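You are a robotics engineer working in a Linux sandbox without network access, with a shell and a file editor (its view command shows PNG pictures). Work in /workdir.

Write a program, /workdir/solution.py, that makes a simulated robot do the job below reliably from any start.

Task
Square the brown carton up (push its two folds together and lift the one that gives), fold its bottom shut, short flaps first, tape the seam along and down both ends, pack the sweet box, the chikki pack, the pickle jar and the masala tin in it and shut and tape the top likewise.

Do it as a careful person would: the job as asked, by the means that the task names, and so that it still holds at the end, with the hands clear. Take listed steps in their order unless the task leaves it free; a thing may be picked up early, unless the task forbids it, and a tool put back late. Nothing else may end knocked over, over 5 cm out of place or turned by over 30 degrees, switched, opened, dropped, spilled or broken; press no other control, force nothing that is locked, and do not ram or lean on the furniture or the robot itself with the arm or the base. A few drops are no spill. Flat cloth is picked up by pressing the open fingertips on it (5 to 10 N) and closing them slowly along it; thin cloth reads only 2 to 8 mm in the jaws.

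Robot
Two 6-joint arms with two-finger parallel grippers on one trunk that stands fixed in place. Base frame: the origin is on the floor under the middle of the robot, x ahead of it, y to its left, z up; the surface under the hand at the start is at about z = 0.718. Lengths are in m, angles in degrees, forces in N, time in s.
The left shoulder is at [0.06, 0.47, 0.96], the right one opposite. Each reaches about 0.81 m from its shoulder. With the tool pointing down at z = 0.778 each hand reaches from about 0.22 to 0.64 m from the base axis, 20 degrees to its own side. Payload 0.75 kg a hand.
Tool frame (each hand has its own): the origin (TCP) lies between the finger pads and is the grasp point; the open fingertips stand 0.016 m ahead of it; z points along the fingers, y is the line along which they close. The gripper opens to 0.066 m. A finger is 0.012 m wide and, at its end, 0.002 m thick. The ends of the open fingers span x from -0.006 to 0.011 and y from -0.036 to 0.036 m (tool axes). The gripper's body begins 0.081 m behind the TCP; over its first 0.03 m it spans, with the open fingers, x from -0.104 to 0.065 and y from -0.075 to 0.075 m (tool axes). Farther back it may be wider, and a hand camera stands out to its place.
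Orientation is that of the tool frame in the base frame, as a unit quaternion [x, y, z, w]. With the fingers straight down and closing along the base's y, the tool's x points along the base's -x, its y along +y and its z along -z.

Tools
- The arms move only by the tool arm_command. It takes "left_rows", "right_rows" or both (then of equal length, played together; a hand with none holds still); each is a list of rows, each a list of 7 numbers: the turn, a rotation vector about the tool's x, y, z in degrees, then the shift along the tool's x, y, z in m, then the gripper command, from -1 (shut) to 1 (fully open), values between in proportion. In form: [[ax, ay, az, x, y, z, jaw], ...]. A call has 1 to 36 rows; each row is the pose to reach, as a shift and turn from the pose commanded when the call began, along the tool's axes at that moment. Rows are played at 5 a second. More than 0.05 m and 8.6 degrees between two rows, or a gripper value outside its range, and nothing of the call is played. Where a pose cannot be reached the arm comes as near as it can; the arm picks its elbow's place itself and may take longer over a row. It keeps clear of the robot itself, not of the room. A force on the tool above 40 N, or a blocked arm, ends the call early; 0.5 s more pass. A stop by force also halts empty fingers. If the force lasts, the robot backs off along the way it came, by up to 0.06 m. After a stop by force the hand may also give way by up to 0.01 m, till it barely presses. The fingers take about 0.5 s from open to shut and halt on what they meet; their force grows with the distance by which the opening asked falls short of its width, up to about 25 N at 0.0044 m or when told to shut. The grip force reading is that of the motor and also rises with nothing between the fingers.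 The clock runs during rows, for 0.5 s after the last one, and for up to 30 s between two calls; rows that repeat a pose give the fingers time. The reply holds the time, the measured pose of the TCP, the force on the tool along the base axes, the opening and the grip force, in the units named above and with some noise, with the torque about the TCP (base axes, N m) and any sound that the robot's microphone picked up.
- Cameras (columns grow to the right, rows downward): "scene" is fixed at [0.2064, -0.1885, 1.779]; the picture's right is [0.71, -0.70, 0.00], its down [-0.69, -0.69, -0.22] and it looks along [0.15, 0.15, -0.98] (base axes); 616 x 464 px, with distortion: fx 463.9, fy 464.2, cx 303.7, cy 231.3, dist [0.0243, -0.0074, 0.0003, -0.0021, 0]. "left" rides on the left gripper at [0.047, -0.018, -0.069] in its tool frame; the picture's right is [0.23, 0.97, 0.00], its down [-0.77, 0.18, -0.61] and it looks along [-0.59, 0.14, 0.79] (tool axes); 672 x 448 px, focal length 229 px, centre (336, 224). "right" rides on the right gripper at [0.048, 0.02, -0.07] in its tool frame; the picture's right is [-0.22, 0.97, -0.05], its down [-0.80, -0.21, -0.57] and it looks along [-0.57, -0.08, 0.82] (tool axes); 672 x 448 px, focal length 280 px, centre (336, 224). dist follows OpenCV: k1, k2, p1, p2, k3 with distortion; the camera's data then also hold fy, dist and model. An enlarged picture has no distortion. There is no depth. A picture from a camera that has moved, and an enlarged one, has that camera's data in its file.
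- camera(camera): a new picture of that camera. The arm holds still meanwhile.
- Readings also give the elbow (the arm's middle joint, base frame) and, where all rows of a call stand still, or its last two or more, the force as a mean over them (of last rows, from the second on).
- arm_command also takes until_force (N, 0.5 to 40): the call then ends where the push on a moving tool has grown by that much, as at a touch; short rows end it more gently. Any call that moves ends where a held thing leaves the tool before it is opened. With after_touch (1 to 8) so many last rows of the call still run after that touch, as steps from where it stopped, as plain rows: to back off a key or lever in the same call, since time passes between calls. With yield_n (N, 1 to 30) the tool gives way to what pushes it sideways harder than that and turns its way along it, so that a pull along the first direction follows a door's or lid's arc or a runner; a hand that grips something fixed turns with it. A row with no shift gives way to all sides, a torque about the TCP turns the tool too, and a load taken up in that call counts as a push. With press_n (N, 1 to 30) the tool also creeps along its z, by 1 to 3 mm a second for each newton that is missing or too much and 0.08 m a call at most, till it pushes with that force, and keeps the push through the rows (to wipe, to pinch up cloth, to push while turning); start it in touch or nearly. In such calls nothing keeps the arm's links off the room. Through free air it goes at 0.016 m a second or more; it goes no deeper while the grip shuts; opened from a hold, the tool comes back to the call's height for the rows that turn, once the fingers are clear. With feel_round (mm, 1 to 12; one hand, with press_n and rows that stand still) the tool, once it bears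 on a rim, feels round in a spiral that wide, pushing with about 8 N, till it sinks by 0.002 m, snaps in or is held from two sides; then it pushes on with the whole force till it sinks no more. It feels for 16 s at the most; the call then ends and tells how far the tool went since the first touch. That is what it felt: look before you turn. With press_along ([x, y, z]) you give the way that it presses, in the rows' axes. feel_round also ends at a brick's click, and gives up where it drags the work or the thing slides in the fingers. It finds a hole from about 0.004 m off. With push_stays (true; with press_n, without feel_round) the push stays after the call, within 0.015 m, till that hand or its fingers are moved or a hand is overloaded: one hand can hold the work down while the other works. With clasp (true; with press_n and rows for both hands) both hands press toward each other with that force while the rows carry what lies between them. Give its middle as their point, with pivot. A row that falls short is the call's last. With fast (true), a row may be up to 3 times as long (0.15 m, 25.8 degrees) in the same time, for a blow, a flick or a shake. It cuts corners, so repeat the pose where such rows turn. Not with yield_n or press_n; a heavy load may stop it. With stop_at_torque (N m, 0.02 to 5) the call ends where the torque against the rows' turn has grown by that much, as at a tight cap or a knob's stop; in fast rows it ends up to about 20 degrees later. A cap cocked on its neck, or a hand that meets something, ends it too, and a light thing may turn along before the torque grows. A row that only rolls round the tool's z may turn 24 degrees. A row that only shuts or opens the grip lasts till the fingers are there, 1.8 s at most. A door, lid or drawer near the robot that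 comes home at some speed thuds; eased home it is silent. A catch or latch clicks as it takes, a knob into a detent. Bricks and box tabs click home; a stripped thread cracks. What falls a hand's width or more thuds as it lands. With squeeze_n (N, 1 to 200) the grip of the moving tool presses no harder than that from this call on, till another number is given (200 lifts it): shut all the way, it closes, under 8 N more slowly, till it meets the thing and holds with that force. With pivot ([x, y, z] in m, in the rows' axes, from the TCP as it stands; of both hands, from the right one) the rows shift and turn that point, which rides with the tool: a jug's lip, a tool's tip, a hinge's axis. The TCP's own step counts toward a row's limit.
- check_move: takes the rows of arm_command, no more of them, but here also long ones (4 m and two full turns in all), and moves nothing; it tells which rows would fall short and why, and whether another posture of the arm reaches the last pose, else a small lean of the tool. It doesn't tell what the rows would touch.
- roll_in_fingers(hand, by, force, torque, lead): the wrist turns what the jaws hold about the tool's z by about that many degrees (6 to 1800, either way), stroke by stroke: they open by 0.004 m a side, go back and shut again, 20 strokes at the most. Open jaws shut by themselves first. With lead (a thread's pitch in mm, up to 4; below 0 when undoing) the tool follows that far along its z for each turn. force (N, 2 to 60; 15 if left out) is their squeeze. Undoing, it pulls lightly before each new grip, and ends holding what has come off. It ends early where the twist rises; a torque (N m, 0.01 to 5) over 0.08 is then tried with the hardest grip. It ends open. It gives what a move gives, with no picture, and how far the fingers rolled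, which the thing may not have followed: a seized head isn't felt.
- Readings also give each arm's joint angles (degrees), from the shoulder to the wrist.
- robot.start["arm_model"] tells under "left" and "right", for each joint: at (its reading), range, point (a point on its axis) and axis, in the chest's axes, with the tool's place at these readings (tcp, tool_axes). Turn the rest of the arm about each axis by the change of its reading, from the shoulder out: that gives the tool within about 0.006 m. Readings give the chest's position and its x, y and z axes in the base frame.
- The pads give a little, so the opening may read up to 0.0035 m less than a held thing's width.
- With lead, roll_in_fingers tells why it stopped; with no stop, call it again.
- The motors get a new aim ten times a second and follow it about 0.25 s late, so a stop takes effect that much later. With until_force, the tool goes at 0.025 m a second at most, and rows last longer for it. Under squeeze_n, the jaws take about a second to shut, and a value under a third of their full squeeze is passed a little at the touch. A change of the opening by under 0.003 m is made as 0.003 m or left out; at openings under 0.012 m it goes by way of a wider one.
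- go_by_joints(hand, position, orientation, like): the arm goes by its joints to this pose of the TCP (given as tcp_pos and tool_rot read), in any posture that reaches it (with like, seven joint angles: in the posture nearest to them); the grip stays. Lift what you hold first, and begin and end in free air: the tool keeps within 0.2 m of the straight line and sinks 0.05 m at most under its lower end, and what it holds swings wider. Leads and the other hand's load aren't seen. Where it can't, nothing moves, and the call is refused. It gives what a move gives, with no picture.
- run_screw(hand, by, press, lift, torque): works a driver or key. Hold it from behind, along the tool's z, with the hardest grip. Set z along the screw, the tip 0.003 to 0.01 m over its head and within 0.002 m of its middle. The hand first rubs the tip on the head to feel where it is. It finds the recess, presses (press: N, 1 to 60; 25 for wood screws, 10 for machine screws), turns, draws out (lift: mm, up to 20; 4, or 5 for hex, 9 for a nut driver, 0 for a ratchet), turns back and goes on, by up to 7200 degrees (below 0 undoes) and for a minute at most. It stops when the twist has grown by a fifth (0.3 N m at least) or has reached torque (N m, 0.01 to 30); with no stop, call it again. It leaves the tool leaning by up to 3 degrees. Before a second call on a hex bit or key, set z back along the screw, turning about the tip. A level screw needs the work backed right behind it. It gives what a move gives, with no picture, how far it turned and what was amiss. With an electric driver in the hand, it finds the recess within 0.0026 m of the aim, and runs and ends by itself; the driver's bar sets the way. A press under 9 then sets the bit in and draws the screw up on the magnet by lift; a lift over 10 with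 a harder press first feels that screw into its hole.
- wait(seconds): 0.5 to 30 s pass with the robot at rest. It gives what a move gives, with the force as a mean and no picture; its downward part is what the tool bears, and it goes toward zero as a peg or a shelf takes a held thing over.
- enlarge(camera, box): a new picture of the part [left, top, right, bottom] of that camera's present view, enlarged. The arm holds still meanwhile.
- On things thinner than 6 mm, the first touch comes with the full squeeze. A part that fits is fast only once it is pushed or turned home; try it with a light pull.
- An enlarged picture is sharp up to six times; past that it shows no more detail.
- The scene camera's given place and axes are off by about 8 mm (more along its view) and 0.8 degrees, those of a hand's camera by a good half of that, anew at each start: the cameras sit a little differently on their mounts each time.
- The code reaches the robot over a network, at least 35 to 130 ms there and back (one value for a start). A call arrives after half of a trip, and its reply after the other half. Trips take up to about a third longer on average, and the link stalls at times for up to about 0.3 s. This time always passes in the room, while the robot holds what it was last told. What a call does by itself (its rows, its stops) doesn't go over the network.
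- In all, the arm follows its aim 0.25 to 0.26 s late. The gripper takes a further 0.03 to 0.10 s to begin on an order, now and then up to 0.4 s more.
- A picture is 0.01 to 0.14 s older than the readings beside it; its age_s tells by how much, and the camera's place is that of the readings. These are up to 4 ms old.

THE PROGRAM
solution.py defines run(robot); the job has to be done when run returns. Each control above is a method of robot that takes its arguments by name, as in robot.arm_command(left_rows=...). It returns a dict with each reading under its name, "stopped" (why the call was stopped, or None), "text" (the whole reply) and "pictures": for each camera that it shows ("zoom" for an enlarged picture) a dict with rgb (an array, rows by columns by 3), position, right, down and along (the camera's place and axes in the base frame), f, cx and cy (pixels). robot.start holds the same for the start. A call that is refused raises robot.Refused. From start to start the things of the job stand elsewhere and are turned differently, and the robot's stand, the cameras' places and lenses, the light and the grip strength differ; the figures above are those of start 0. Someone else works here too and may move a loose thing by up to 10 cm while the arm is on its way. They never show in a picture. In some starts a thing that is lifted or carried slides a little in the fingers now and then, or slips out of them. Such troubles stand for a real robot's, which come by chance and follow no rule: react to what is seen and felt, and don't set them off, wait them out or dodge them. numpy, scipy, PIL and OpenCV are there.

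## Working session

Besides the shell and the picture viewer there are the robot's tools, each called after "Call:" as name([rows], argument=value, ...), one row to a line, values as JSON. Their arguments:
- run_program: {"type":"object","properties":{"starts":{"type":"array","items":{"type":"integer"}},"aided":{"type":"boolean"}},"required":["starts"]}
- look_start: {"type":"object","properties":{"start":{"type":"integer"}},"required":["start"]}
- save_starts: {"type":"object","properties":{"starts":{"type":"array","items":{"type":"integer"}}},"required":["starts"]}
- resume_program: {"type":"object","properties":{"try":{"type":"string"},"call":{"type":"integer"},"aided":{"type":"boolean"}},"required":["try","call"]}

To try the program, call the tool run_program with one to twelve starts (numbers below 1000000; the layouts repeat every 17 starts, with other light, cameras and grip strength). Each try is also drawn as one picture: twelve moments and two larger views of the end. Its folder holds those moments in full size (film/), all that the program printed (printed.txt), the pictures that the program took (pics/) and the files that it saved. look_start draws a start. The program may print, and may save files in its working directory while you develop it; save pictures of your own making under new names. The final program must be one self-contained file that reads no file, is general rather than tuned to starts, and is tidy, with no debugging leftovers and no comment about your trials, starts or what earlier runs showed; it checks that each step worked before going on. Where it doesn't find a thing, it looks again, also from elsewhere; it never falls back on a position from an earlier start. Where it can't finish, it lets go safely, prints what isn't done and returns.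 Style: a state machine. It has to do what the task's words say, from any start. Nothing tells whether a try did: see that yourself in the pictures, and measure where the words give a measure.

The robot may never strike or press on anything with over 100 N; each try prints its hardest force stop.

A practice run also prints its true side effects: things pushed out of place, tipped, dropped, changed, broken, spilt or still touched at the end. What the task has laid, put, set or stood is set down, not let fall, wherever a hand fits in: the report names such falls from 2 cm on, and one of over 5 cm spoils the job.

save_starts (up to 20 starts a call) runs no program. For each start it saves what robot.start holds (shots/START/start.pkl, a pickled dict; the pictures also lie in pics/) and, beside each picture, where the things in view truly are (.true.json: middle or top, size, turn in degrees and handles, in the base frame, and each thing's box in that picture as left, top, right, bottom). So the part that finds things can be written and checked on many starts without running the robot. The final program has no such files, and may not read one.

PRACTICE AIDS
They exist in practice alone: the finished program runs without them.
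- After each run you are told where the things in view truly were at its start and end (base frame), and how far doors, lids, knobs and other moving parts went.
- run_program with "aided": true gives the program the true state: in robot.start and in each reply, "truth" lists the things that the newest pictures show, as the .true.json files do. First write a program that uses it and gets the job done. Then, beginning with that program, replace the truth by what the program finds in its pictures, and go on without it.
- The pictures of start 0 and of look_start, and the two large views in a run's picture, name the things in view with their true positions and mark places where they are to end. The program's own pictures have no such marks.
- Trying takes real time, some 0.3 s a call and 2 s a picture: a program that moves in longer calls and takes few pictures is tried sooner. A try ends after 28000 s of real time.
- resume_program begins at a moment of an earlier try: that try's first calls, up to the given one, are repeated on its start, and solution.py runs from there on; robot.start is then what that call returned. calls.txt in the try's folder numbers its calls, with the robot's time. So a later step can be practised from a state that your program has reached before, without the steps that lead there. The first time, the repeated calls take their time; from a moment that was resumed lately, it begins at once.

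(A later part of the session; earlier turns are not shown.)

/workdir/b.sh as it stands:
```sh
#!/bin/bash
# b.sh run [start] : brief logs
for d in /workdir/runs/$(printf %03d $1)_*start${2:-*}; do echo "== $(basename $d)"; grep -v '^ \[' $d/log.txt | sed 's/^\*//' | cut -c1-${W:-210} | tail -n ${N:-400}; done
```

```bash
cd /workdir && cat src/job.py | sed -n 520,951p; cat src/main.py
```

```text
        def fold(angle):
            return vec(LONG / 2 + BOARD + WIDE * cosd(angle), 0, BOARD + WIDE * sind(angle))

        def squeeze(angle, force, at):
            body.bear('left', u * force - 3 * EZ, TIP_BACK)
            body.bear('right', -unit(F[:3, :3] @ (fold(angle) + (LONG / 2, 0, -BOARD))) * force, at)

        def over_fold(angle):
            return F @ placed(axes(-EX * cosd(78) - EZ * sind(78), -EX), hook, fold(angle))

        def under_fold(dip, out):
            return F @ placed(lean(-EX, dip), TIP_BACK, fold(max(self.carton.opening - 3, 1.4)) + out * EX)

        hook, flat = vec(0.004, -0.0337, 0.004), self.carton.opening < 28
        left = stop(84 if flat else 38)
        ways = {'left': [shifted(left, 0.04 * EZ - 0.012 * u), shifted(left, 0.003 * EZ - 0.01 * u), raised(left, 0.003), stop(38)]}
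        if flat:
            ways['right'] = [raised(under_fold(64, 0.012), 0.04), under_fold(64, 0.01), under_fold(60, -0.002), under_fold(50, -0.004)]
        self.approach(OPEN, **ways)
        body.move(**{h: way[1] for h, way in ways.items()}, speed=0.04, settle=0.0015)
        body.move(**{h: way[2] for h, way in ways.items()}, speed=0.03)
        body.bear('left', -3 * EZ)
        body.move(left=left)
        if flat:
            hard = 9 + 2 * self.visits['square']
            for force, angle, dip, up, left_dip in ((5, 2, 50, 5, 84), (hard, 2, 50, 5, 84), (hard, 5, 50, 5, 84), (hard, 9, 52, 5, 84),
                                                    (hard - 2, 14, 56, 6, 84), (7, 22, 64, 7, 84), (5, 35, 75, 9, 84), (4, 50, 85, 11, 70),
                                                    (3, 70, 90, 12, 52), (2, 85, 95, 12, 40), (2, 95, 95, 12, 38),
                                                    (0, 80, 90, 12, 38), (0, 65, 90, 12, 38), (0, 50, 90, 12, 38)):
                flank = TIP_BACK + vec(-0.294, 0, -0.956) * up * MM
                squeeze(angle, force, flank)
                body.move(left=stop(left_dip), right=F @ placed(lean(-EX, dip), flank, fold(angle)), speed=0.01 + 0.0008 * angle)
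            body.move(right=[shifted(body['right'].aim, 0.03 * u - 0.02 * EZ), shifted(body['right'].aim, 0.04 * u + 0.04 * EZ)])
            self.expect(Carton(self.carton.place, 38))
            body.travel('right', WATCH)
            self.glance()
            if self.carton.opening < 28:
                raise Trouble('the fold did not give')
        F, now = self.frame, self.carton.opening
        way = [shifted(over_fold(now), 0.02 * u + 0.04 * EZ), shifted(over_fold(now), 0.01 * u), over_fold(now)]
        body.travel('right', way[0], [*way[1:], over_fold(90), over_fold(130)])
        body.move(right=way[1:], speed=0.05)
        for angle in np.linspace(now, 88, 4)[1:]:
            squeeze(angle, 2.5, hook)
            body.move(left=stop(38), right=over_fold(angle), speed=0.06)
        body.bear('right', -2 * u - 8 * EZ, hook)
        body.move(right=[over_fold(88)] * 3)
        body.bear('left')
        body.move(left=[shifted(stop(38), 0.06 * EZ - 0.02 * u), F @ placed(lean(EX, 45), TIP, (-0.2, 0, 0.1)), F @ placed(lean(EX, 60), TIP, (-0.3, 0, 0.13))])
        for force, angles in ((5, (100, 110, 120, 130)), (15, (130, 130, 130)), (4, (120, 110, 100, 90, 80))):
            body.bear('right', -force * EZ - 2 * u * (force < 10), hook)
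            body.move(right=[over_fold(angle) for angle in angles], speed=0.05)
        body.bear('right')
        body.move(right=raised(over_fold(70), 0.045), speed=0.03)
        self.expect(Carton(self.carton.place, 82))
        return self.square

    def pinch(self, hand='right'):
        self.body.grip(0, hand)
        if not 0.001 < self.body[hand].width < 0.012:
            raise Trouble('the flap is not in the jaws')

    def stand_up(self):
        """Take the tube by its upper long bottom flap and stand it on its top flaps."""
        body, yaw = self.body, self.carton.place[2]
        u, v = self.frame[:3, :2].T
        wall = pose(self.carton.parts(body.table)[2].mean(0), np.column_stack([u, -EZ, v]))
        inward = rot(EZ, 28) @ v
        way = [placed(axes(inward * cosd(dip) - EZ * sind(dip), -EZ), TIP, wall[:3, 3] - (LONG_RIM + FLAP) * v + inward * depth + up * EZ)
               for depth, dip, up in ((-0.035, 42, 0.03), (0, 30, 0), (0.03, 20, 0), (0.055, 3, 0))]
        goal = STAND_SPOT[:2] + (WIDE / 2, -0.01)
        swing = [pose((*(wall[:2, 3] * (1 - s) + goal * s), body.table + z), rot(EZ, yaw * (1 - s) + STAND_SPOT[2] * s) @ rot(EX, -90 - tip)) @ inv(wall) @ way[-1]
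                 for tip, s, z in ((0, 0, 0.17), (15, 0.1, 0.2), (30, 0.3, 0.215), (45, 0.5, 0.22), (60, 0.7, 0.21), (75, 0.9, 0.185), (90, 1, 0.16), (90, 1, 0.13))]
        self.approach(0.04, right=way + swing)
        body.move(right=way[1:], speed=0.05)
        self.pinch()
        body.bear('right', EZ, vec(0, 0, 0.06))
        body.move(right=swing[:-1], speed=0.07, spin=25)
        self.expect(Carton(STAND_SPOT, 180 - self.carton.opening, ON_FLAPS))
        body.move(right=swing[-1], speed=0.03)
        body.bear('right')
        body.grip(0.04, 'right')
        body.move(right=swing[-1] @ pose((0, 0, -0.08)))
        return self.fold_bottom_shorts

    def carry_by_flap(self, spot):
        """Pinch an upright long flap and set the carton down on a spot."""
        body, pinched = self.body, placed(lean(EX, 90), TIP, at_flap(-1, 0, 0.02))
        here, there = self.frame @ pinched, upright(spot[0], spot[1], self.frame[2, 3], spot[2]) @ pinched
        way = [raised(here, 0.085), here, raised(here, 0.008), raised(there, 0.008), there, raised(there, 0.085)]
        self.approach(0.04, right=way)
        body.move(right=here, speed=0.05)
        self.pinch()
        body.move(right=way[2:5], speed=0.05)
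        self.carton.place[:] = spot
        body.grip(0.04, 'right')
        body.move(right=way[5])

    # -- folding

    def crease(self):
        """Each hand pinches a short flap against its wall, so that it springs back no farther than level."""
        self.body.grip(0, *HANDS)
        widths = [self.body[h].width for h in HANDS]
        self.carton.shorts[:] = 95
        if not all(0.0045 < width < 0.011 for width in widths):
            raise Trouble('a short flap was not creased')

    def fold_bottom_shorts(self):
        """Draw both short flaps down by their edges, which keeps the soft tube from shearing."""
        self.inspect()
        if not self.carton.near(STAND_SPOT, 0.04, 12):
            self.carry_by_flap(STAND_SPOT)
            return self.fold_bottom_shorts
        if self.carton.shorts.min() > 58:
            return self.crease_bottom_shorts

        def stance(side, inward, up, dip, force):
            return placed(lean(side * EX, dip), TIP_FRONT, (side * (inward * MM - 0.112), 0, up * MM - 0.004)), -force * EZ

        self.carton.shorts_bent = True
        self.both(OPEN, stance, [(-12, 105, -17, 0), (22, 89, -17, 0), (42, 76, -17, 4), (58, 58, -17, 4), (68, 40, -10, 4), (72, 24, 3, 4),
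                                 (66, 12, 12, 4), (55, 2, 20, 5), (45, -2, 30, 5), (42, -10, 38, 6), (37, -18, 46, 7), (30, -24, 55, 8),
                                 (24, -28, 62, 8), (40, 0, 45, 2), (40, 30, 35, 0), (30, 70, 30, 0), (0, 110, 40, 0)])
        self.carton.state[3], self.carton.shorts[:] = 90, 75
        return self.fold_bottom_shorts

    def crease_bottom_shorts(self):
        def stance(side, inward, up, force):
            return placed(axes(EY * sind(10) - EZ * cosd(10), -EX), TIP, (side * (inward * MM - 0.112), 0.026, up * MM - 0.004)), -force * EZ

        self.inspect()
        self.both(0.045, stance, [(-35, 70, 0), (14, 45, 0), (14, 20, 0), (14, -10, 3), (10, -22, 3), (3, -27, 3)], 0.045)
        self.crease()
        self.body.grip(0.045, *HANDS)
        self.both(None, stance, [(14, -10, 0), (14, 45, 0), (-35, 70, 0)], 0.06)
        return self.fold_longs

    def fold_top_shorts(self):
        """The outer finger of each hand folds a short flap in and down until the jaws can crease it."""
        def stance(side, inward, up, force):
            return (placed(lean(-side * EY, min(68, 71 - up / 5)), TIP, (side * (inward * MM - 0.112 - OPEN / 2), 0.005 * side, up * MM - 0.004)),
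                    unit(side * up * EX - inward * EZ) * force)

        self.inspect()
        if self.carton.longs.max() > -55:
            return self.spread_longs
        self.carton.shorts_bent = True
        self.both(OPEN, stance, [(-22, 100, 0), (-22, 54, 0), (0, 55, 3), (23, 50, 3), (40, 33, 4), (46, 12, 5), (44, -5, 5), (36, -27, 5)])
        for h in HANDS:
            self.body.bear(h, -3 * EZ)
        self.crease()
        self.carton.place[:] = TOP_SPOT
        self.both(None, stance, [(36, -27, 0)])
        self.body.grip(OPEN, *HANDS)
        self.both(None, stance, [(40, 0, 0), (40, 60, 0)], 0.06)
        return self.fold_longs

    def fold_longs(self):
        """Scoop both long flaps shut; the left hand then holds both down."""
        body = self.body
        self.inspect()
        if not self.carton.longs_bent and not self.carton.near(BOTTOM_SPOT, 0.02, 6):
            self.carry_by_flap(BOTTOM_SPOT)
            return self.fold_longs

        def stance(side, angle, radius, dip, force):
            along = max(angle, -28)
            return (placed(lean(-side * EY, dip, True), TIP_FRONT if angle < dip else TIP_BACK, at_flap(side, angle, radius * MM)),
                    -force * vec(0, side * cosd(along), sind(along)))

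        widest = self.carton.longs.min()
        steps = [(-72, 60, 48, 3), (-50, 57, 48, 4), (-28, 57, 42, 4), (0, 57, 25, 4), (30, 57, 25, 3), (60, 57, 25, 3), (80, 56, 25, 4), (90, 52, 25, 8)]
        if widest < -45:
            steps = [(-90, 110, 45, 0), (-105, 85, 45, 0), (-92, 62, 45, 0)] + steps
        else:
            steps = [(widest - 28, 72, 28, 0), (widest - 4, 57, 25, 0)] + [step for step in steps if step[0] > widest + 10]
        self.carton.longs_bent = True
        self.both(OPEN, stance, steps)
        K = self.frame
        body.bear('left', -3 * EZ)
        body.move(left=[K @ on_seam(0, 15, 6, 23), K @ on_seam(-30, -10, 6, 21)], speed=0.03)
        body.bear('left', -10 * EZ)
        body.move(left=K @ on_seam(-30, -10, 2, 23), speed=0.03)
        body.bear('right')
        body.move(right=shifted(body['right'].aim, K[:3, :3] @ (0, -0.05, 0.07)))
        self.carton.longs[:] = 90
        self.expect()
        body.travel('right', WATCH)
        self.glance()
        if self.carton.longs.min() < SHUT:
            raise Trouble('the long flaps are not shut')
        return self.take_gun

    # -- taping

    def take_gun(self):
        self.bench.make_gun_handy(STANDING_ZONE)
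        self.bench.take(GUN, 'right', GUN_GRASP)
        return self.tape

    def roll(self, x, z, pitch, push=(0, 0), **options):
        """Bring the gun's roller to x, z (mm) in the rim's frame, pushing along these two axes."""
        K, hold = self.frame, self.bench.hold
        self.body.bear('right', K[:3, :3] @ (push[0], 0, push[1]), apply(inv(hold), ROLLER))
        self.body.move(right=K @ gun_at(x, z, pitch) @ hold, speed=0.02 if any(push) else 0.05, spin=20, **options)

    def lay(self, stations, push):
        """Roll along one face. The tape is heard to unwind; where it is not, aim anew and press harder."""
        body, silent = self.body, 1
        for index, (x, z, pitch) in enumerate(stations):
            for attempt in range(2 if self.patching else 3):
                body.sounds = ''
                if attempt or not index:
                    off = vec(x, z) - 6 * unit(push)
                    self.roll(*off, pitch)
                    self.bench.check_hold()
                    self.roll(*off, pitch, settle=0.0015)
                self.roll(x, z, pitch, np.multiply(push, 1 + 0.15 * attempt))
                if 'rip' not in body.sounds:
                    self.roll(x, z, pitch, np.multiply(push, 1.25 + 0.15 * attempt))
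                silent = 0 if 'rip' in body.sounds else silent + 1
                if silent < 1 + (push[0] == 0):
                    break

    def tape(self):
        """Up the far end, along the seam and down the near end, where tilting the gun cuts the tape."""
        body, K = self.body, self.frame
        body.travel('right', K @ gun_at(150, 60, 20) @ self.bench.hold,
                    [K @ gun_at(*step) @ self.bench.hold for step in ((140, -45, 42), (104, 14, 33), (-104, 14, 22), (-126, -46, -12))])
        self.roll(150, 10, 25)
        self.roll(145, -42, 42)
        self.bench.check_hold()
        self.lay([(126, -42, 42), (126, -21, 41), (126, -2, 38)], (-11, 0))
        for step in ((136, -2, 38), (132, 26, 30), (104, 26, 33)):
            self.roll(*step)
        seam = [(x, 14, min(33, 29 + x / 15)) for x in np.linspace(101, -107, 11)]
        self.lay(seam[:4], (0, -8))
        body.bear('left')
        body.move(left=[K @ on_seam(-30, -5, 15, 25), K @ on_seam(-30, 50, 15, 30)], speed=0.04)
        body.bear('left', -10 * EZ)
        body.move(left=K @ on_seam(-30, 50, 2, 35), speed=0.03)
        self.lay(seam[4:], (0, -8))
        for step in ((-106, 26, 20), (-136, 26, -10), (-136, -10, -20)):
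            self.roll(*step)
        self.lay([(-126, -11, -20), (-126, -32, -14), (-126, -48, -10)], (8, 0))
        body.sounds = ''
        for pitch in range(-10, 31, 5):
            self.roll(-126, -47, pitch, (8, 0))
            if 'snap' in body.sounds:
                break
        for step in ((-145, -46, 10), (-160, 0, 15), (-160, 60, 25)):
            self.roll(*step)
        body.bear('left')
        body.move(left=shifted(body['left'].aim, (0, 0.05, 0.06)))
        self.bench.set_down(self.bench.frames[GUN])
        return self.check_tape

    def bare_places(self, view):
        """How many places along the seam and down both ends show no tape."""
        body, K = self.body, self.frame
        contrasts = [*tape_contrast(view, K, [(x, 0, 0) for x in np.linspace(-0.1, 0.1, 11)])]
        for h, side in SIDE.items():
            places = [(-side * (LONG / 2 + BOARD), 0, z) for z in (-0.013, -0.027, -0.044)]
            middle = apply(K, places[1])
            choice = self.eyes.viewpoints(h, middle, 0.16, 0.28, 100)
            choice.sort(key=lambda q: side * K[:3, 0] @ unit((body[h].tool_at(q) @ body[h].mount)[:3, 3] - middle))
            body.travel(h, min(choice[:6], key=lambda q: np.abs(q - WATCH).sum(), default=WATCH))
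            contrasts += [*tape_contrast(self.eyes.shot(h), K, places)]
            body.travel(h, WATCH)
        return sum(contrast < 0.05 for contrast in contrasts)

    def check_tape(self):
        """With the hands off, the flaps have to stay shut under an unbroken strip; else tape once more."""
        view, bottom = self.inspect()[0], self.carton.rim == ON_FLAPS
        if self.carton.longs.min() < SHUT:
            return self.fold_longs
        if not self.bare_places(view):
            self.done.append('tape the bottom' if bottom else 'tape the top')
        elif not self.patching:
            self.patching = True
            return self.fold_longs
        self.patching = False
        return self.turn_over if bottom else self.finish

    # -- packing

    def turn_over(self):
        """Clasp the carton between both hands and roll it over on to its bottom."""
        body = self.body
        self.bench.seek(self.unpacked, ['left'])
        if self.make_room(STANDING_ZONE):
            return self.turn_over
        self.inspect()
        start, goal = raised(self.frame, -0.09), upright(*PACK_SPOT[:2], body.table + 0.091, PACK_SPOT[2])
        aloft = [raised(T, body.table + z - T[2, 3]) for T, z in ((start, 0.17), (goal, 0.18))]
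        wall = WIDE / 2 + BOARD
        steps = [(start, 0, 0, 0.032), (start, 0, 0, 0.005), (start, 0, 0, 0), *((blend(*aloft, k / 12), -15 * k, 0, 0) for k in range(13)),
                 (raised(goal, 0.015), -180, 25, 0), (goal, -180, 25, 0), (goal, -180, 25, 0.025)]
        ways = {h: [T @ pose(R=rot(EY, roll)) @ placed(axes(-s * EY * cosd(dip) + EZ * sind(dip), s * EZ), TIP - 0.015 * s * EY, s * (wall + off) * EY)
                    for T, roll, dip, off in steps] for h, s in SIDE.items()}
        self.approach(0.03, **ways)
        for part, force, options in ((slice(1, 2), 0, dict(speed=0.04, settle=0.002)), (slice(2, 3), 6, dict(speed=0.01)),
                                     (slice(3, -2), 6, dict(speed=0.05, spin=20)), (slice(-2, -1), 6, dict(speed=0.02)), (slice(-1, None), 0, dict(speed=0.03))):
            for h in HANDS:
                body.bear(h, -SIDE[h] * force * start[:3, 1])
            body.move(**{h: way[part] for h, way in ways.items()}, **options)
        self.expect(Carton(PACK_SPOT, 180 - self.carton.opening, ON_BOTTOM, lower=(90, 93, 90, 93)))
        return self.spread_longs

    def spread_longs(self):
        """Bend the long top flaps out and down, out of the way of the packing hand."""
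        self.inspect()
        if self.carton.longs.max() < -60:
            return self.pack
        if not self.carton.longs_bent and not self.carton.near(PACK_SPOT, 0.012, 5):
            self.carry_by_flap(PACK_SPOT)
            return self.spread_longs

        def stance(side, angle, radius, dip, force):
            return placed(lean(-side * EY, dip, True), TIP, at_flap(side, angle, radius * MM)), force * vec(0, side * cosd(angle), sind(angle))

        self.carton.longs_bent = True
        self.both(OPEN, stance, [(14, 105, 70, 0), (25, 55, 70, 0), (-10, 55, 72, 6), (-35, 55, 75, 6), (-60, 55, 80, 6), (-80, 55, 80, 6),
                                 (-100, 55, 80, 6), (-115, 55, 75, 6), (-130, 55, 73, 6), (-145, 55, 70, 6),
                                 (-120, 55, 75, 0), (-90, 55, 80, 0), (-60, 55, 80, 0), (-35, 120, 75, 0)], 0.04)
        self.carton.longs[:] = -77
        return self.spread_longs

    def slot(self, name):
        """The two packs lie on the bottom and the jar and tin stand on the sweet box, clear of the short flaps' swing."""
        x, y = SLOTS[name]
        return x, y, 0.005 + (2 * self.bench.halves['sweet box'][2] if is_round(name) else 0.002 * (x > 0.03))

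    def is_packed(self, name, view):
        x, y, floor = self.slot(name)
        found = self.eyes.find_good(name, view, apply(self.frame, (x, y, 0)), floor)
        return found is not None and (np.abs(apply(inv(self.frame), found[0][:3, 3])[:2]) < (LONG / 2, WIDE / 2)).all()

    def pack(self):
        """Put the next of the goods in its place, until it is seen in the carton."""
        bench, view = self.bench, self.inspect()[0]
        if self.packing in self.unpacked and self.is_packed(self.packing, view):
            del bench.frames[self.packing]
            self.done.append(f'pack the {self.packing}')
        if not self.unpacked:
            return self.fold_top_shorts
        bench.seek(self.unpacked, ['left'])
        bench.open_carton = self.body.things['carton']
        names, zone = [name for name in self.unpacked if not is_round(name)] or self.unpacked, list(self.carton.parts(self.body.table))
        for name in names:
            hold = bench.packing_grasp(name, bench.frames[name])
            if hold is not None:
                self.put_in(name, hold)
            if hold is not None or bench.move_aside(name, zone, True):
                return self.pack
        if not any(bench.make_way(name, zone, True) for name in names):
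            raise Trouble(f'the {names[0]} is out of reach')
        return self.pack

    def put_in(self, name, hold):
        body, bench = self.body, self.bench
        x, y, floor = self.slot(name)
        base = raised(self.frame, bench.halves[name][2] - ON_BOTTOM)

        def held_at(share, y, z):
            return base @ pose((x * share, y, z), rot(EY, -14 * (x > 0.03)) @ rot(EZ, -heading(hold[:3, 1]))) @ bench.hold

        bench.take(name, 'left', hold)
        self.packing = name
        body.travel('left', held_at(0.5, 0.04, 0.15), [held_at(1, y, floor)])
        bench.check_hold()
        body.move(left=held_at(0.75, y / 2, 0.127), settle=0.0015)
        body.move(left=[held_at(0.75, y, floor + 0.065), held_at(0.75, y, floor + 0.045), held_at(1, y, floor + 0.035)], speed=0.05, settle=0.002)
        body.move(left=held_at(1, y, floor), speed=0.025)
        bench.release(base @ upright(x, y, floor, -90), min(body['left'].width + 0.008, OPEN))
        body.move(left=held_at(1, y, floor + 0.03), speed=0.04)
        body.move(left=[held_at(0.75, y, floor + 0.045), held_at(0.75, y / 2, 0.127), held_at(0.5, 0.04, 0.15)])

    # -- ending

    def finish(self):
        """Put the gun back where it was found, and take the hands away."""
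        bench = self.bench
        if bench.gun_home is not None:
            distance, angle = gap(bench.frames[GUN], bench.gun_home)
            if distance > 0.02 or angle > 10:
                bench.slide_gun([blend(bench.gun_home, bench.frames[GUN], t) for t in (0, 0.05, 0.1)])
                return self.finish
        self.done.append('put the tape gun back')
        for h in HANDS:
            self.body.travel(h, REST)
        return None

    def let_go(self):
        """Set down what is carried, open the hands and draw them back."""
        body, bench = self.body, self.bench
        for h in HANDS:
            body.bear(h)
            if bench.load and bench.hand == h and body[h].width < 0.012:
                bench.release(bench.frames[bench.load])
            if not (bench.load and bench.hand == h):
                body.grip(max(0.045, body[h].width), h)
        for h in HANDS[::-1]:
            T = body[h].aim
            if body.room(h, body[h].goal) < 0.02:
                ways = [shifted(T, 0.05 * unit(way)) for way in (-T[:3, 2], EZ - T[:3, 2] + 1e-3, EZ, shoulder(h) - T[:3, 3])]
                paths = [path for path in (body[h].follow([blend(T, way, k / 5) for k in range(1, 6)], body[h].goal) for way in ways) if path]
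                if paths:
                    body.play({h: max(paths, key=lambda path: sum(body.room(h, q) for q in path))})
        if bench.load:
            bench.set_down(bench.frames[bench.load])

    def step(self, state):
        """Run one state and return the next. After trouble, let go and take the work up again where that can be done."""
        self.visits[state.__name__] += 1
        if self.visits[state.__name__] > MOST_VISITS:
            return None
        try:
            return state()
        except (Trouble, self.body.robot.Refused) as trouble:
            print(f'{state.__name__}: {trouble}')
            self.visits['trouble'] += 1
        for _ in range(3):
            try:
                self.let_go()
                break
            except (Trouble, self.body.robot.Refused) as trouble:
                print(f'letting go: {trouble}')
        fallback = {self.stand_up: self.square, self.take_gun: self.fold_longs, self.tape: self.fold_longs, self.calibrate: self.slide_flat}
        return fallback.get(state, state) if self.visits['trouble'] < MOST_TROUBLES else None


def run(robot):
    job = Job(robot)
    state = job.survey
    while state:
        state = job.step(state)
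    undone = [step for step in STEPS if step not in job.done]
    print('Not done: ' + ', '.join(undone) if undone else 'The carton is packed and taped.')
```

```bash
cd /workdir && for s in 102 105 107 109 112 113 116; do ./b.sh 70 $s | grep -a '==  *0\|== 070\|!!\|undone\| tape p' | cut -c1-200; done; for s in 108 110; do N=25 ./b.sh 70 $s; done
```

```text
== 070_start102
[396]   tape p103 [82 81 81 81 82 84 78 79 80 79 80]
[398]   tape p106 [95 95 95]
[401]   tape p107 [28 28 24]
[684]   tape p172 [83 81 81 80 82 80 83 81 81 80 80]
[686]   tape p175 [90 91 87]
[689]   tape p176 [20 17 17]
[692] undone 0
== 070_start105
[48] !! clear_table: the sweet box has been moved ['clear_table:1617', 'make_room:1609', 'move_aside:1399', 'take:1287', 'reach_for:1270', 'look:1261']
[97] !! clear_table: a move was stopped: stopped in row 5 (left hand): the held thing left the tool; the commanded pose is now the measured one ['clear_table:1617', 'make_room:1611', '<genexpr>:1611',
[99] !! letting go: the masala tin has slipped out ['let_go:2090', 'set_down:1325', 'check_hold:1303']
[422]   tape p107 [114 118 115 112 112 112 111 114 114 109 110]
[424]   tape p110 [81 79 78]
[427]   tape p111 [7 5 0]
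[527]   tape p129 [116 113 117 116 121 117 112 114 111 112 110]
[529]   tape p132 [80 80 81]
[532]   tape p133 [ 4  0 -2]
[825]   tape p198 [120 119 118 112 122 117 115 110 113 103 108]
[827]   tape p201 [69 70 64]
[830]   tape p202 [13 10 15]
[850] undone 1
== 070_start107
[54] !! clear_table: the sweet box has been moved ['clear_table:1617', 'make_room:1609', 'move_aside:1399', 'take:1287', 'reach_for:1270', 'look:1261']
[420]   tape p107 [75 74 74 73 77 78 75 78 77 79 79]
[422]   tape p110 [89 88 89]
[425]   tape p111 [ 2 -4 -7]
[537]   tape p131 [69 79 77 76 75 78 77 78 79 77 78]
[539]   tape p134 [88 90 88]
[542]   tape p135 [ 1 -4 -9]
[843]   tape p200 [77 78 78 80 84 77 80 82 76 76 79]
[845]   tape p203 [72 75 74]
[848]   tape p204 [ 0 -4  6]
[849] undone 3
== 070_start109
[417]   tape p108 [85 84 80 80 77 78 76 76 74 74 74]
[419]   tape p111 [95 93 91]
[422]   tape p112 [13 12 13]
[710]   tape p177 [85 83 81 79 77 76 75 75 75 75 74]
[712]   tape p180 [81 77 69]
[715]   tape p181 [20 21 21]
[733] undone 0
== 070_start112
[55] !! clear_table: the chikki pack has been moved ['clear_table:1617', 'make_room:1611', '<genexpr>:1611', 'move_aside:1399', 'take:1287', 'reach_for:1270', 'look:1261']
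[389]   tape p105 [92 92 89 95 96 93 94 95 95 93 93]
[391]   tape p108 [113 113 113]
[394]   tape p109 [10  8  7]
[747]   tape p193 [92 93 92 92 97 94 92 92 95 92 92]
[749]   tape p196 [76 74 70]
[752]   tape p197 [27 29 26]
[771] undone 0
== 070_start113
[68] !! clear_table: the pickle jar has been moved ['clear_table:1617', 'make_room:1611', '<genexpr>:1611', 'move_aside:1399', 'take:1287', 'reach_for:1267', 'look:1261']
[72] !! clear_table: the pickle jar has been moved ['clear_table:1617', 'make_room:1611', '<genexpr>:1611', 'move_aside:1399', 'take:1287', 'reach_for:1267', 'look:1261']
[411]   tape p105 [72 78 80 86 87 89 91 94 94 95 96]
[413]   tape p108 [101 107 106]
[416]   tape p109 [16 14 16]
[704]   tape p173 [73 76 81 83 87 90 93 93 96 96 98]
[706]   tape p176 [64 58 49]
[709]   tape p177 [25 25 23]
[728] undone 0
== 070_start116
[438]   tape p104 [60 61 65 67 68 69 68 69 72 69 75]
[440]   tape p107 [126 124 131]
[443]   tape p108 [18 16 13]
[776]   tape p186 [59 62 63 66 68 67 69 70 70 71 70]
[778]   tape p189 [84 81 76]
[781]   tape p190 [16 20 26]
[784] undone 0
== 070_start108
[0] #0 survey t=0
[47]   cal share 0.97
[47]   gauge (-7 -1 2) -0.3
[48] #1 clear_table t=97
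[48]   reach sweet box left (337 212) tilt 0
[50]   spot p19 sweet box (31 -8 -1) 0
[50] !! clear_table: the sweet box has been moved ['clear_table:1617', 'make_room:1609', 'move_aside:1399', 'take:1287', 'reach_for:1267', 'look:1261']
[50] #2 clear_table t=110
[50]   reach sweet box left (370 205) tilt 0
[52] !! clear_table: the sweet box has been moved ['clear_table:1617', 'make_room:1609', 'move_aside:1399', 'take:1287', 'reach_for:1267', 'look:1261']
[52] #3 clear_table t=113
[52]   reach sweet box left (338 213) tilt 0
[54]   spot p21 sweet box (32 -8 -1) 0
[54] !! clear_table: the sweet box has been moved ['clear_table:1617', 'make_room:1609', 'move_aside:1399', 'take:1287', 'reach_for:1267', 'look:1261']
[54] #4 clear_table t=115
[54] undone 8
== 070_start110
[0] #0 survey t=0
[5] !! survey: the flat carton is not in sight ['survey:1572', 'find_flat:988']
[5] #1 survey t=8
[6] !! survey: the flat carton is not in sight ['survey:1572', 'find_flat:988']
[6] #2 survey t=8
[7] !! survey: the flat carton is not in sight ['survey:1572', 'find_flat:988']
[7] #3 survey t=8
[7] undone 8
```

```bash
cd /workdir && cat src/eyes.py
```

```text
# ---------------------------------------------------------------- looking

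REST = vec(-10, -10, 85, 0, 100, 0)
CELL = 0.004
FLOOR_PLAN = np.stack(np.meshgrid(np.arange(0.1, 1.0, CELL), np.arange(-0.9, 0.8, CELL), indexing='ij'), -1)
FLAT = carton_parts(2.1)
ARM_SPREAD = vec(0.004, 0.004, 0.004, 0.3, 0.3, 0.3, 0.6, 0.6, 0.6, 2.5, 2.5, 2.5, 0.001, 0.001, 0.001, 0.4, 0.4, 0.4)
SCENE_SPREAD = vec(0.008, 0.008, 0.02, 0.8, 0.8, 0.8)
HOLD_SPREAD = vec(0.006, 0.001, 0.006, 1.0, 12, 1.0)
GOODS = {'sweet box': vec(0.12, 0.052, 0.036), 'chikki pack': vec(0.089, 0.0495, 0.028),
         'pickle jar': vec(0.0545, 0.0545, 0.0575), 'masala tin': vec(0.052, 0.052, 0.046)}
GUN_RED = [drum(0.0379, (0.0532, 0.0534)), rounded((-0.189, -0.0565), (-0.0375, -0.0152), (0.017, 0.0424), 0.0055)]
GUN_ROLL = drum(0.054, (0.004, 0.0538))
COLOURS = {'chikki pack': blue_map, 'sweet box': pink_map, 'pickle jar': yellow_map}


def plan_of(view, image, z, outside=0.0, cells=FLOOR_PLAN):
    """A picture laid out on the floor plan, for things at the height z."""
    return sample(image, view.project(np.dstack([cells, np.full(cells.shape[:2], z)])), outside)


def vote(views, colour, *heights):
    """For each cell of the floor plan, from -1 to 1, whether a column of this colour stands on it."""
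    total = 0.0
    for view in views:
        signed = (2 * colour(view) - 1) * (1 - view.hidden)
        total = total + np.min([plan_of(view, signed, z) for z in heights], 0)
    return np.clip(total, -1, 1).astype(np.float32)


def best_place(layers, yaws):
    """The x, y, yaw and score at which footprints best cover their votes; a footprint is a set of corners."""
    best = (0.0, 0.0, 0.0, -1.0)
    n = math.ceil(max(np.linalg.norm(shape[:, :2], axis=1).max() for _, shape in layers) / CELL)
    for yaw in yaws:
        score, area = 0.0, 0.0
        for votes, shape in layers:
            stamp = np.zeros((2 * n + 1, 2 * n + 1), np.float32)
            cells = (shape @ rot(EZ, yaw).T)[:, 1::-1] / CELL + n
            cv2.fillPoly(stamp, [cv2.convexHull(cells.round().astype(np.int32))], 1)
            score, area = score + cv2.filter2D(votes, -1, stamp, borderType=cv2.BORDER_CONSTANT), area + stamp.sum()
        score = cv2.GaussianBlur(score / area, (0, 0), 1)
        if score.max() > best[3]:
            best = (*FLOOR_PLAN.reshape(-1, 2)[score.argmax()], float(yaw), float(score.max()))
    return best


def cells_of(points):
    return ((np.asarray(points)[..., :2] - FLOOR_PLAN[0, 0]) / CELL).round().astype(np.int32)


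def plan_at(plan, points):
    i, j = np.moveaxis(np.clip(cells_of(points), 0, np.array(plan.shape) - 1), -1, 0)
    return plan[i, j]


def distance_plan(shapes):
    """For each cell of the floor plan, the distance to the nearest of these convex shapes."""
    free = np.ones(FLOOR_PLAN.shape[:2], np.uint8)
    for shape in shapes:
        cv2.fillPoly(free, [cv2.convexHull(cells_of(shape)[:, ::-1].copy())], 0)
    return ndimage.distance_transform_edt(free) * CELL


def coloured_part(name, size):
    """The part of one of the goods that has its telling colour, about the middle of the whole."""
    if name == 'pickle jar':
        return drum(0.482, (0.27, 0.47)) * size
    return rounded(*(size[:, None] * (-0.5, 0.5)), 0.002)


def tape_contrast(view, frame, places):
    """For places on the seam, how much deeper the brown is there than on the card to both sides."""
    across = np.linspace(-0.05, 0.05, 21)
    px = view.project(apply(frame, np.array(places)[:, None] + across[:, None] * EY))
    brown = sample(view.tint.sum(2), px)
    return np.median(brown[:, np.abs(across) < 0.016], 1) - np.median(brown[:, np.abs(across) > 0.032], 1)


def finger_parts(width):
    """Each finger's wedge and root, in the tool's axes."""
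    tip = block((-0.00107, 0.0093), (0, 0.0005), (0.016,))
    middle = block((-0.0165, 0.0204), (0.004, 0.0211), (-0.034,))
    root = block((-0.028, 0.028), (0.007, 0.0265), (-0.057, -0.07))
    return [(np.vstack([end, middle]) + (0, width / 2, 0)) * (1, s, 1) for end in (tip, root) for s in (1, -1)]


class Eyes:
    """The three cameras, and what is known of how they and the arms truly stand."""

    def __init__(self, body):
        self.body = body
        self.series = []
        self.inside = FLOOR_PLAN[..., 0] - 0.17
        pictures = body.robot.start['pictures']
        self.whole = View(pictures['scene'])
        self.whites = {name: np.zeros(2) for name in pictures}
        for h in HANDS:
            body[h].bracket = body[h].mount = inv(body[h].reading) @ View(pictures[h]).given
        self.adopt(np.r_[np.zeros(42), TABLE])

    def shot(self, camera):
        return self.prepare(camera, self.body.robot.camera(camera=camera)['pictures'][camera])

    def zoom(self, at, half):
        """An enlarged scene picture that reaches `half` metres round a point."""
        size = vec(*self.whole.hidden.shape[::-1])
        span = size * min(half * self.whole.focal[1] / apply(inv(self.whole.pose), at)[2] / size[1], 0.5)
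        middle = np.clip(self.whole.project(at), span, size - span)
        box = np.r_[middle - span, middle + span].round().astype(int).tolist()
        return self.prepare('scene', self.body.robot.enlarge(camera='scene', box=box)['pictures']['zoom'])

    def prepare(self, camera, picture):
        view = View(picture)
        view.camera, view.white = camera, self.whites[camera]
        view.arms = {h: (arm.q, view.given @ inv(arm.bracket) if h == camera else arm.reading, arm.width)
                     for h, arm in self.body.arms.items()}
        self.mask(view)
        return view

    def pose_of(self, view):
        if view.camera == 'scene':
            return self.fix @ view.given
        arm = self.body[view.camera]
        return arm.truly(*view.arms[view.camera][:2]) @ arm.mount

    def mask(self, view):
        """Place the camera and mark what the robot and its stand hide from it."""
        view.pose = self.pose_of(view)
        view.hidden[:] = 0
        view.hide(apply(PLATFORM[0], block((-1, 1), (-1, 1), (-1, 1)) * (PLATFORM[1] + 0.005)))
        for h, (q, reading, width) in view.arms.items():
            arm = self.body[h]
            if h == view.camera:
                for part in finger_parts(width):
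                    view.hide(apply(arm.truly(q, reading), part))
            else:
                upper = np.linspace(shoulder(h) - 0.08 * EZ, forward(h, q)[1], 8)
                view.hide_balls(np.vstack([arm.balls(q, width), np.c_[upper, np.full(8, 0.055)]]))

    def viewpoints(self, hand, target, near, far, count=60):
        """Free postures from which the hand's camera sees the target."""
        arm, rng, found = self.body[hand], np.random.default_rng(1), []
        for _ in range(2500):
            away = rot(EZ, rng.uniform(-180, 180)) @ rot(EY, rng.uniform(0, 55)) @ EZ
            R = axes(-away, rot(EZ, rng.uniform(-180, 180)) @ EX) @ rot(EY, 20)
            eye = target + away * rng.uniform(near, far)
            if box_gap(np.c_[np.linspace(target, eye, 12), np.zeros(12)], PLATFORM) < 0.06:
                continue
            found += [q for q in arm.solutions(placed(R, arm.mount[:3, 3], eye))
                      if slack(q) > 10 and 30 < q[2] < 135 and abs(q[4]) > 15 and abs(q[3]) < 100 and self.body.room(hand, q) > 0.04]
            if len(found) >= count:
                break
        return found

    def balance(self, views, flat=None):
        """Take the colour of the table round the flat carton as the camera's white."""
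        bare = (np.abs(FLOOR_PLAN - (0.45, -0.1)) < (0.2, 0.5)).all(2)
        if flat is not None:
            own = (FLOOR_PLAN - flat[:2]) @ rot(EZ, flat[2])[:2, :2] - (WIDE / 2, 0)
            bare &= (np.abs(own) > (0.23, 0.17)).any(2)
        tints = [plan_of(v, v.tint, self.body.table)[bare & (plan_of(v, v.hidden, self.body.table, 1) == 0)] for v in views]
        self.whites[views[0].camera][:] = np.median(np.vstack(tints), 0)

    def fit_mount(self, hand, views):
        """Find the camera's seat on the hand from the fingers' edges, which stay put while the room behind them changes."""
        arm, view = self.body[hand], copy.copy(views[0])
        view.rgb, view.hidden = np.mean([v.rgb for v in views], 0), np.zeros_like(view.hidden)
        lights = np.log([cv2.GaussianBlur(v.rgb.max(2), (0, 0), 1.2) + 10 for v in views])
        slopes = np.stack(np.gradient(lights, axis=(2, 1)), -1)
        lasting = cv2.GaussianBlur((slopes / np.hypot(np.linalg.norm(slopes, axis=3, keepdims=True), 0.02)).mean(0), (0, 0), 1.5)
        wedges = finger_parts(view.arms[hand][2])[:2]
        ends, t, _, normal = outline(view, wedges, arm.bracket, 8.0)
        points = on_edges(wedges, ends, t)
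        front = points[:, 2] > -0.02
        shifts = block(*[np.linspace(-0.015, 0.015, 29)] * 2, np.linspace(-0.036, 0.036, 37))
        px = view.project(apply(inv(arm.bracket), points[front]) - shifts[:, None], np.eye(4))
        guess = np.r_[shifts[(sample(lasting, px) * normal[front]).sum((1, 2)).argmax()], 0, 0, 0]
        view.pose = arm.bracket @ twist(guess)
        for wedge in wedges:
            view.hide(np.vstack([wedge[:4], 0.22 * wedge[:4] + 0.78 * wedge[4:]]), 14)
        view.hidden = 1 - view.hidden
        p, share = fit_outline(lambda p: [(wedges, arm.bracket @ twist(p))], np.zeros(6), (0.004, 0.004, 0.009, 0.3, 0.3, 0.3),
                               [(view, -3 * lights.mean(0))], (5, 4, 3), guess)
        if share < 0.8:
            raise Trouble(f'the {hand} camera does not show the fingers clearly')
        arm.mount = arm.bracket @ twist(p)

    def find_flat(self, views):
        """The flat carton's x, y and yaw, roughly."""
        z = self.body.table + 0.008
        x, y, yaw, score = best_place([(vote(views, card_map, z), block((-0.187, 0.187), (-0.131, 0.131), (0,)))], range(-180, 0, 3))
        if score < 0.3:
            raise Trouble('the flat carton is not in sight')
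        return vec(x - cosd(yaw) * WIDE / 2, y - sind(yaw) * WIDE / 2, yaw)

    def calibrate(self, views, flat):
        """Fit the arms, the scene camera and the table's height to the flat carton's outline, in these and all earlier views."""
        series = self.series + [(views, flat)]
        sights = [(v, card_map(v)) for group, _ in series for v in group]

        def model(p):
            self.adopt(p[:43])
            return [(FLAT, inv(lying(*at, p[42])) @ self.pose_of(v)) for (group, _), at in zip(series, p[43:].reshape(-1, 3)) for v in group]

        places = np.concatenate([at for _, at in series])
        start = np.r_[np.zeros(42), TABLE, places]
        spread = np.r_[ARM_SPREAD, ARM_SPREAD, SCENE_SPREAD, 0.015, (0.03, 0.03, 4) * len(series)]
        known = self.known
        p = np.r_[known, places]
        for reaches in ((12,) if self.series else (70, 45, 28), (16, 9, 5, 4)):
            p, share = fit_outline(model, start, spread, sights, reaches, p)
            self.adopt(p[:43])
            for view, _ in sights:
                self.mask(view)
        if share < 0.75:
            self.adopt(known)
            raise Trouble('the cameras do not agree on the flat carton')
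        self.series = [(group, at) for (group, _), at in zip(series, p[43:].reshape(-1, 3))]
        return p[-3:]

    def adopt(self, known):
        self.known = known
        for h, own in zip(HANDS, (known[:18], known[18:36])):
            self.body[h].calibrate(own)
        self.fix = self.whole.given @ twist(known[36:42]) @ inv(self.whole.given)
        self.body.table = known[42]

    def find_table(self, view):
        """How far each cell of the floor plan lies inside the table's front and left edges and inside the picture."""
        z = self.body.table
        light = plan_of(view, view.rgb.mean(2), z)
        slopes = np.stack(np.gradient(cv2.GaussianBlur(light / np.percentile(light, 90), (0, 0), 1)), -1)
        slopes *= cv2.erode(1 - plan_of(view, view.hidden, z, 1), np.ones((7, 7)))[..., None]
        x, y = np.moveaxis(FLOOR_PLAN, 2, 0)

        def edge(facing, zone):
            out = vec(cosd(facing), sind(facing))
            lines = np.bincount((FLOOR_PLAN[zone] @ out * 1000 + 1000.5).astype(int), np.clip(-slopes[zone] @ out, -0.1, 0.1), 2500)
            lines = ndimage.gaussian_filter1d(lines, 4)
            return lines.max(), out, np.argmax(lines > 0.7 * lines.max()) / 1000 - 1

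        edges = max(([edge(180 + yaw, (x < 0.4) & (np.abs(y) < 0.5)), edge(90 + yaw, (y > 0.25) & (np.abs(x - 0.55) < 0.25))]
                     for yaw in np.arange(-24.75, 25, 0.5)), key=lambda pair: 0.3 * pair[0][0] + pair[1][0])
        limits = [at - FLOOR_PLAN @ out for strength, out, at in edges if strength > 0.3]
        self.inside = np.min([x - 0.17, ndimage.distance_transform_edt(light > 0) * CELL, *limits], 0)

    def find_leaflet(self, view):
        """The box round the leaflet's leaning board: roughly by its print, then by its lower and side edges."""
        z = self.body.table
        strips = [(vote([view], print_map, z + 0.265 * t), block((-0.21, 0.21), (0.193 * t - 0.024, 0.193 * t + 0.024), (0,)))
                  for t in (0.1, 0.37, 0.63, 0.9)]
        x, y, yaw, score = best_place(strips, range(-130, -49, 3))
        if score < 0.2:
            raise Trouble('the leaflet is not in sight')
        light = np.where(view.hidden, np.nan, np.log(cv2.GaussianBlur(view.rgb.mean(2), (0, 0), 0.8) + 4)).astype(np.float32)
        sides = np.array([np.linspace(a, b, 30) for a, b in (((-0.2, 0, 0), (0.2, 0, 0)), ((-0.21, 0, 0), (-0.21, 0.3, 0)), ((0.21, 0, 0), (0.21, 0.3, 0)))])
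        inward = vec(EY, EX, -EX)[:, None] * 0.003
        shifts = block(*[np.arange(-0.05, 0.05, 0.003)] * 2, (0,))
        best = (-1.0, None)
        for turn in range(-15, 16):
            board = upright(x, y, z, yaw + turn) @ pose(R=rot(EX, 54))
            within, beyond = (sample(light, view.project(apply(board, p.reshape(-1, 3)) + shifts[:, None]), np.nan) for p in (sides + inward, sides - inward))
            score = np.clip(np.nan_to_num(within - beyond), -0.1, 0.1).mean(1)
            if score.max() > best[0]:
                best = (score.max(), shifted(board, shifts[score.argmax()]))
        return best[1] @ pose((0, 0.164, -0.05)), vec(0.215, 0.17, 0.05)

    def find_gun(self, views):
        """The frame of the tape gun as it lies on the table, or None."""
        z = self.body.table
        layers = [(vote(views, lambda v: np.maximum(red_map(v), tape_map(v)), z + 0.053), GUN_ROLL),
                  (vote(views, red_map, z + 0.053), GUN_RED[0]), (vote(views, red_map, z + 0.02, z + 0.04), GUN_RED[1])]
        *start, score = best_place(layers, range(-180, 180, 5))
        p, share = fit_outline(lambda p: [(GUN_RED, inv(upright(p[0], p[1], z, p[2])) @ v.pose) for v in views],
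                               start, (0.01, 0.01, 5), [(v, red_map(v)) for v in views], (14, 8, 4))
        return upright(p[0], p[1], z, p[2]) if score > 0.35 and share > 0.5 else None

    def find_good(self, name, view, expected=None, floor=0.0):
        """The box round one of the goods as it stands at this height over the table, or None."""
        z, size = self.body.table + floor, GOODS[name]
        if name not in COLOURS:
            return self.find_tin(view, expected, z + size[2])
        colour, shape = COLOURS[name], coloured_part(name, size) + size[2] / 2 * EZ
        yaws, tall = ((0,), 0.001) if size[0] == size[1] else (range(0, 180, 6), 0.025)
        votes = np.where(self.inside >= 0, vote([view], colour, z + shape[:, 2].min(), z + shape[:, 2].max()), np.float32(-1))
        *start, score = best_place([(votes, shape)], yaws)
        p, share = fit_outline(lambda p: [([shape * p[3] * (1, 1, p[4])], inv(upright(p[0], p[1], z, p[2])) @ view.pose)],
                               (*start, 1, 1), (0.01, 0.01, 6, 0.05, tall), [(view, colour(view))], (16, 9, 5, 4))
        size = size * p[3] * (1, 1, p[4])
        return (upright(p[0], p[1], z + size[2] / 2, p[2]), size / 2) if score > 0.1 and share > 0.5 else None

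    def find_tin(self, view, expected, z):
        """The tin's lid has the table's colour: seek a sharp ring round a plain, colourless disc."""
        cells, step = cv2.resize(FLOOR_PLAN[15:190, 100:390], None, fx=2.5, fy=2.5), CELL / 2.5
        gx, gy = np.gradient(np.log(plan_of(view, cv2.GaussianBlur(view.rgb.mean(2), (0, 0), 0.6), z, 0, cells) + 4))
        grain = (gx + 1j * gy) ** 2 / (gx * gx + gy * gy + 0.012 ** 2)
        bare = copy.copy(view)
        bare.hidden = view.hidden | (np.hypot(*tints(view)) > 0.25)
        for name in ('leaflet', 'chikki pack'):
            for box in self.body.things.get(name, ()):
                bare.hide(corners(box))
        plain = cv2.blur((1.0 - plan_of(bare, bare.hidden, z, 1, cells)) * (np.hypot(gx, gy) < 0.06), (19, 19))
        plain *= cv2.resize(self.inside[15:190, 100:390], None, fx=2.5, fy=2.5) >= 0
        if expected is not None:
            plain *= 1 + 0.6 * (np.linalg.norm(cells - expected[:2], axis=2) < 0.015)
        round_about = np.add.outer(np.arange(-21, 22), 1j * np.arange(-21, 22)) * step
        best = (0.0,)
        for radius in np.arange(0.0225, 0.029, 0.001):
            ring = np.exp(-((np.abs(round_about) - radius) / 0.0013) ** 2)
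            ring = ring / ring.sum() * np.exp(2j * np.angle(round_about))
            score = (cv2.filter2D(grain.real, -1, ring.real) + cv2.filter2D(grain.imag, -1, ring.imag)) * plain
            best = max(best, (score.max(), radius + 0.0005, *cells.reshape(-1, 2)[score.argmax()]))
        tall = GOODS['masala tin'][2]
        return (pose((*best[2:], z - tall / 2)), vec(best[1], best[1], tall / 2)) if best[0] > 0.58 else None

    def find_held(self, hand, looks, grasp, last):
        """The tool's pose in the frame of what it holds, which may have slid and swung between the pads; or None.

        looks pairs the thing's convex parts with their colour."""
        view, mount = self.shot(hand), self.body[hand].mount
        view.hidden[:] = 0
        for part in finger_parts(self.body[hand].width):
            view.hide(apply(view.pose @ inv(mount), part))
        sights, slid = [(view, colour(view)) for _, colour in looks], inv(grasp) @ last
        p, share = max((fit_outline(lambda p: [(parts, grasp @ twist(p) @ mount) for parts, _ in looks], np.zeros(6), HOLD_SPREAD,
                                    sights, reaches, np.r_[slid[:3, 3], rotvec(slid[:3, :3])])
                        for reaches in ((12, 6, 4), (50, 30, 16, 8, 4))), key=lambda fit: fit[1])
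        return grasp @ twist(p) if share > 0.4 else None

    def find_carton(self, views, carton, free):
        """Correct the first `free` numbers of the carton's state, by the area that it covers and then by its outline."""
        table, start = self.body.table, carton.state
        sights = [(v, card_map(v)) for v in views]
        small = [cv2.resize((2 * member - 1) * (1 - v.hidden), None, fx=0.25, fy=0.25, interpolation=cv2.INTER_AREA) for v, member in sights]
        flaps = [100 if bent else 6 for bent in (carton.longs_bent, carton.shorts_bent) * 2]
        reach = vec(0.1, 0.1, 30, 40, *flaps, 25, 10, 25, 10)[:free]

        def parts(p):
            return carton.parts(table, np.r_[p, start[free:]])

        def masks(shape):
            for view, signed in zip(views, small):
                mask = np.zeros(signed.shape, np.uint8)
                for px in np.clip((view.project(shape) - 1.5) * 4, -3e4, 3e4).astype(np.int32):
                    cv2.fillConvexPoly(mask, cv2.convexHull(px), 1, cv2.LINE_8, 4)
                yield mask

        def cover(p):
            """What shows through the opening may be of any colour."""
            shape = parts(p)
            shares = [np.where(card, signed, within * np.maximum(signed, 0)).sum() / area
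                      for card, within, signed, area in zip(masks(shape), masks(shape[:4].reshape(1, -1, 3)), small, areas)]
            return sum(shares) - 0.04 * np.abs((p - start[:free]) / reach).sum()

        p = start[:free]
        areas = [max(mask.sum(), 1000) for mask in masks(parts(p))]
        for scale, count in ((1, 2), (0.5, 3), (1, free), (0.3, free), (0.15, free)):
            for step in np.diag(reach * scale)[:count]:
                p = max((p + step * k for k in np.linspace(-1, 1, 9)), key=cover)
        p, share = fit_outline(lambda p: [(shape, v.pose) for shape in [parts(p)] for v in views], p, reach * 0.1, sights, (16, 9, 5, 4))
        if share < 0.55:
            raise Trouble('the carton is not as it should be')
        carton.state = np.r_[p, start[free:]]
```

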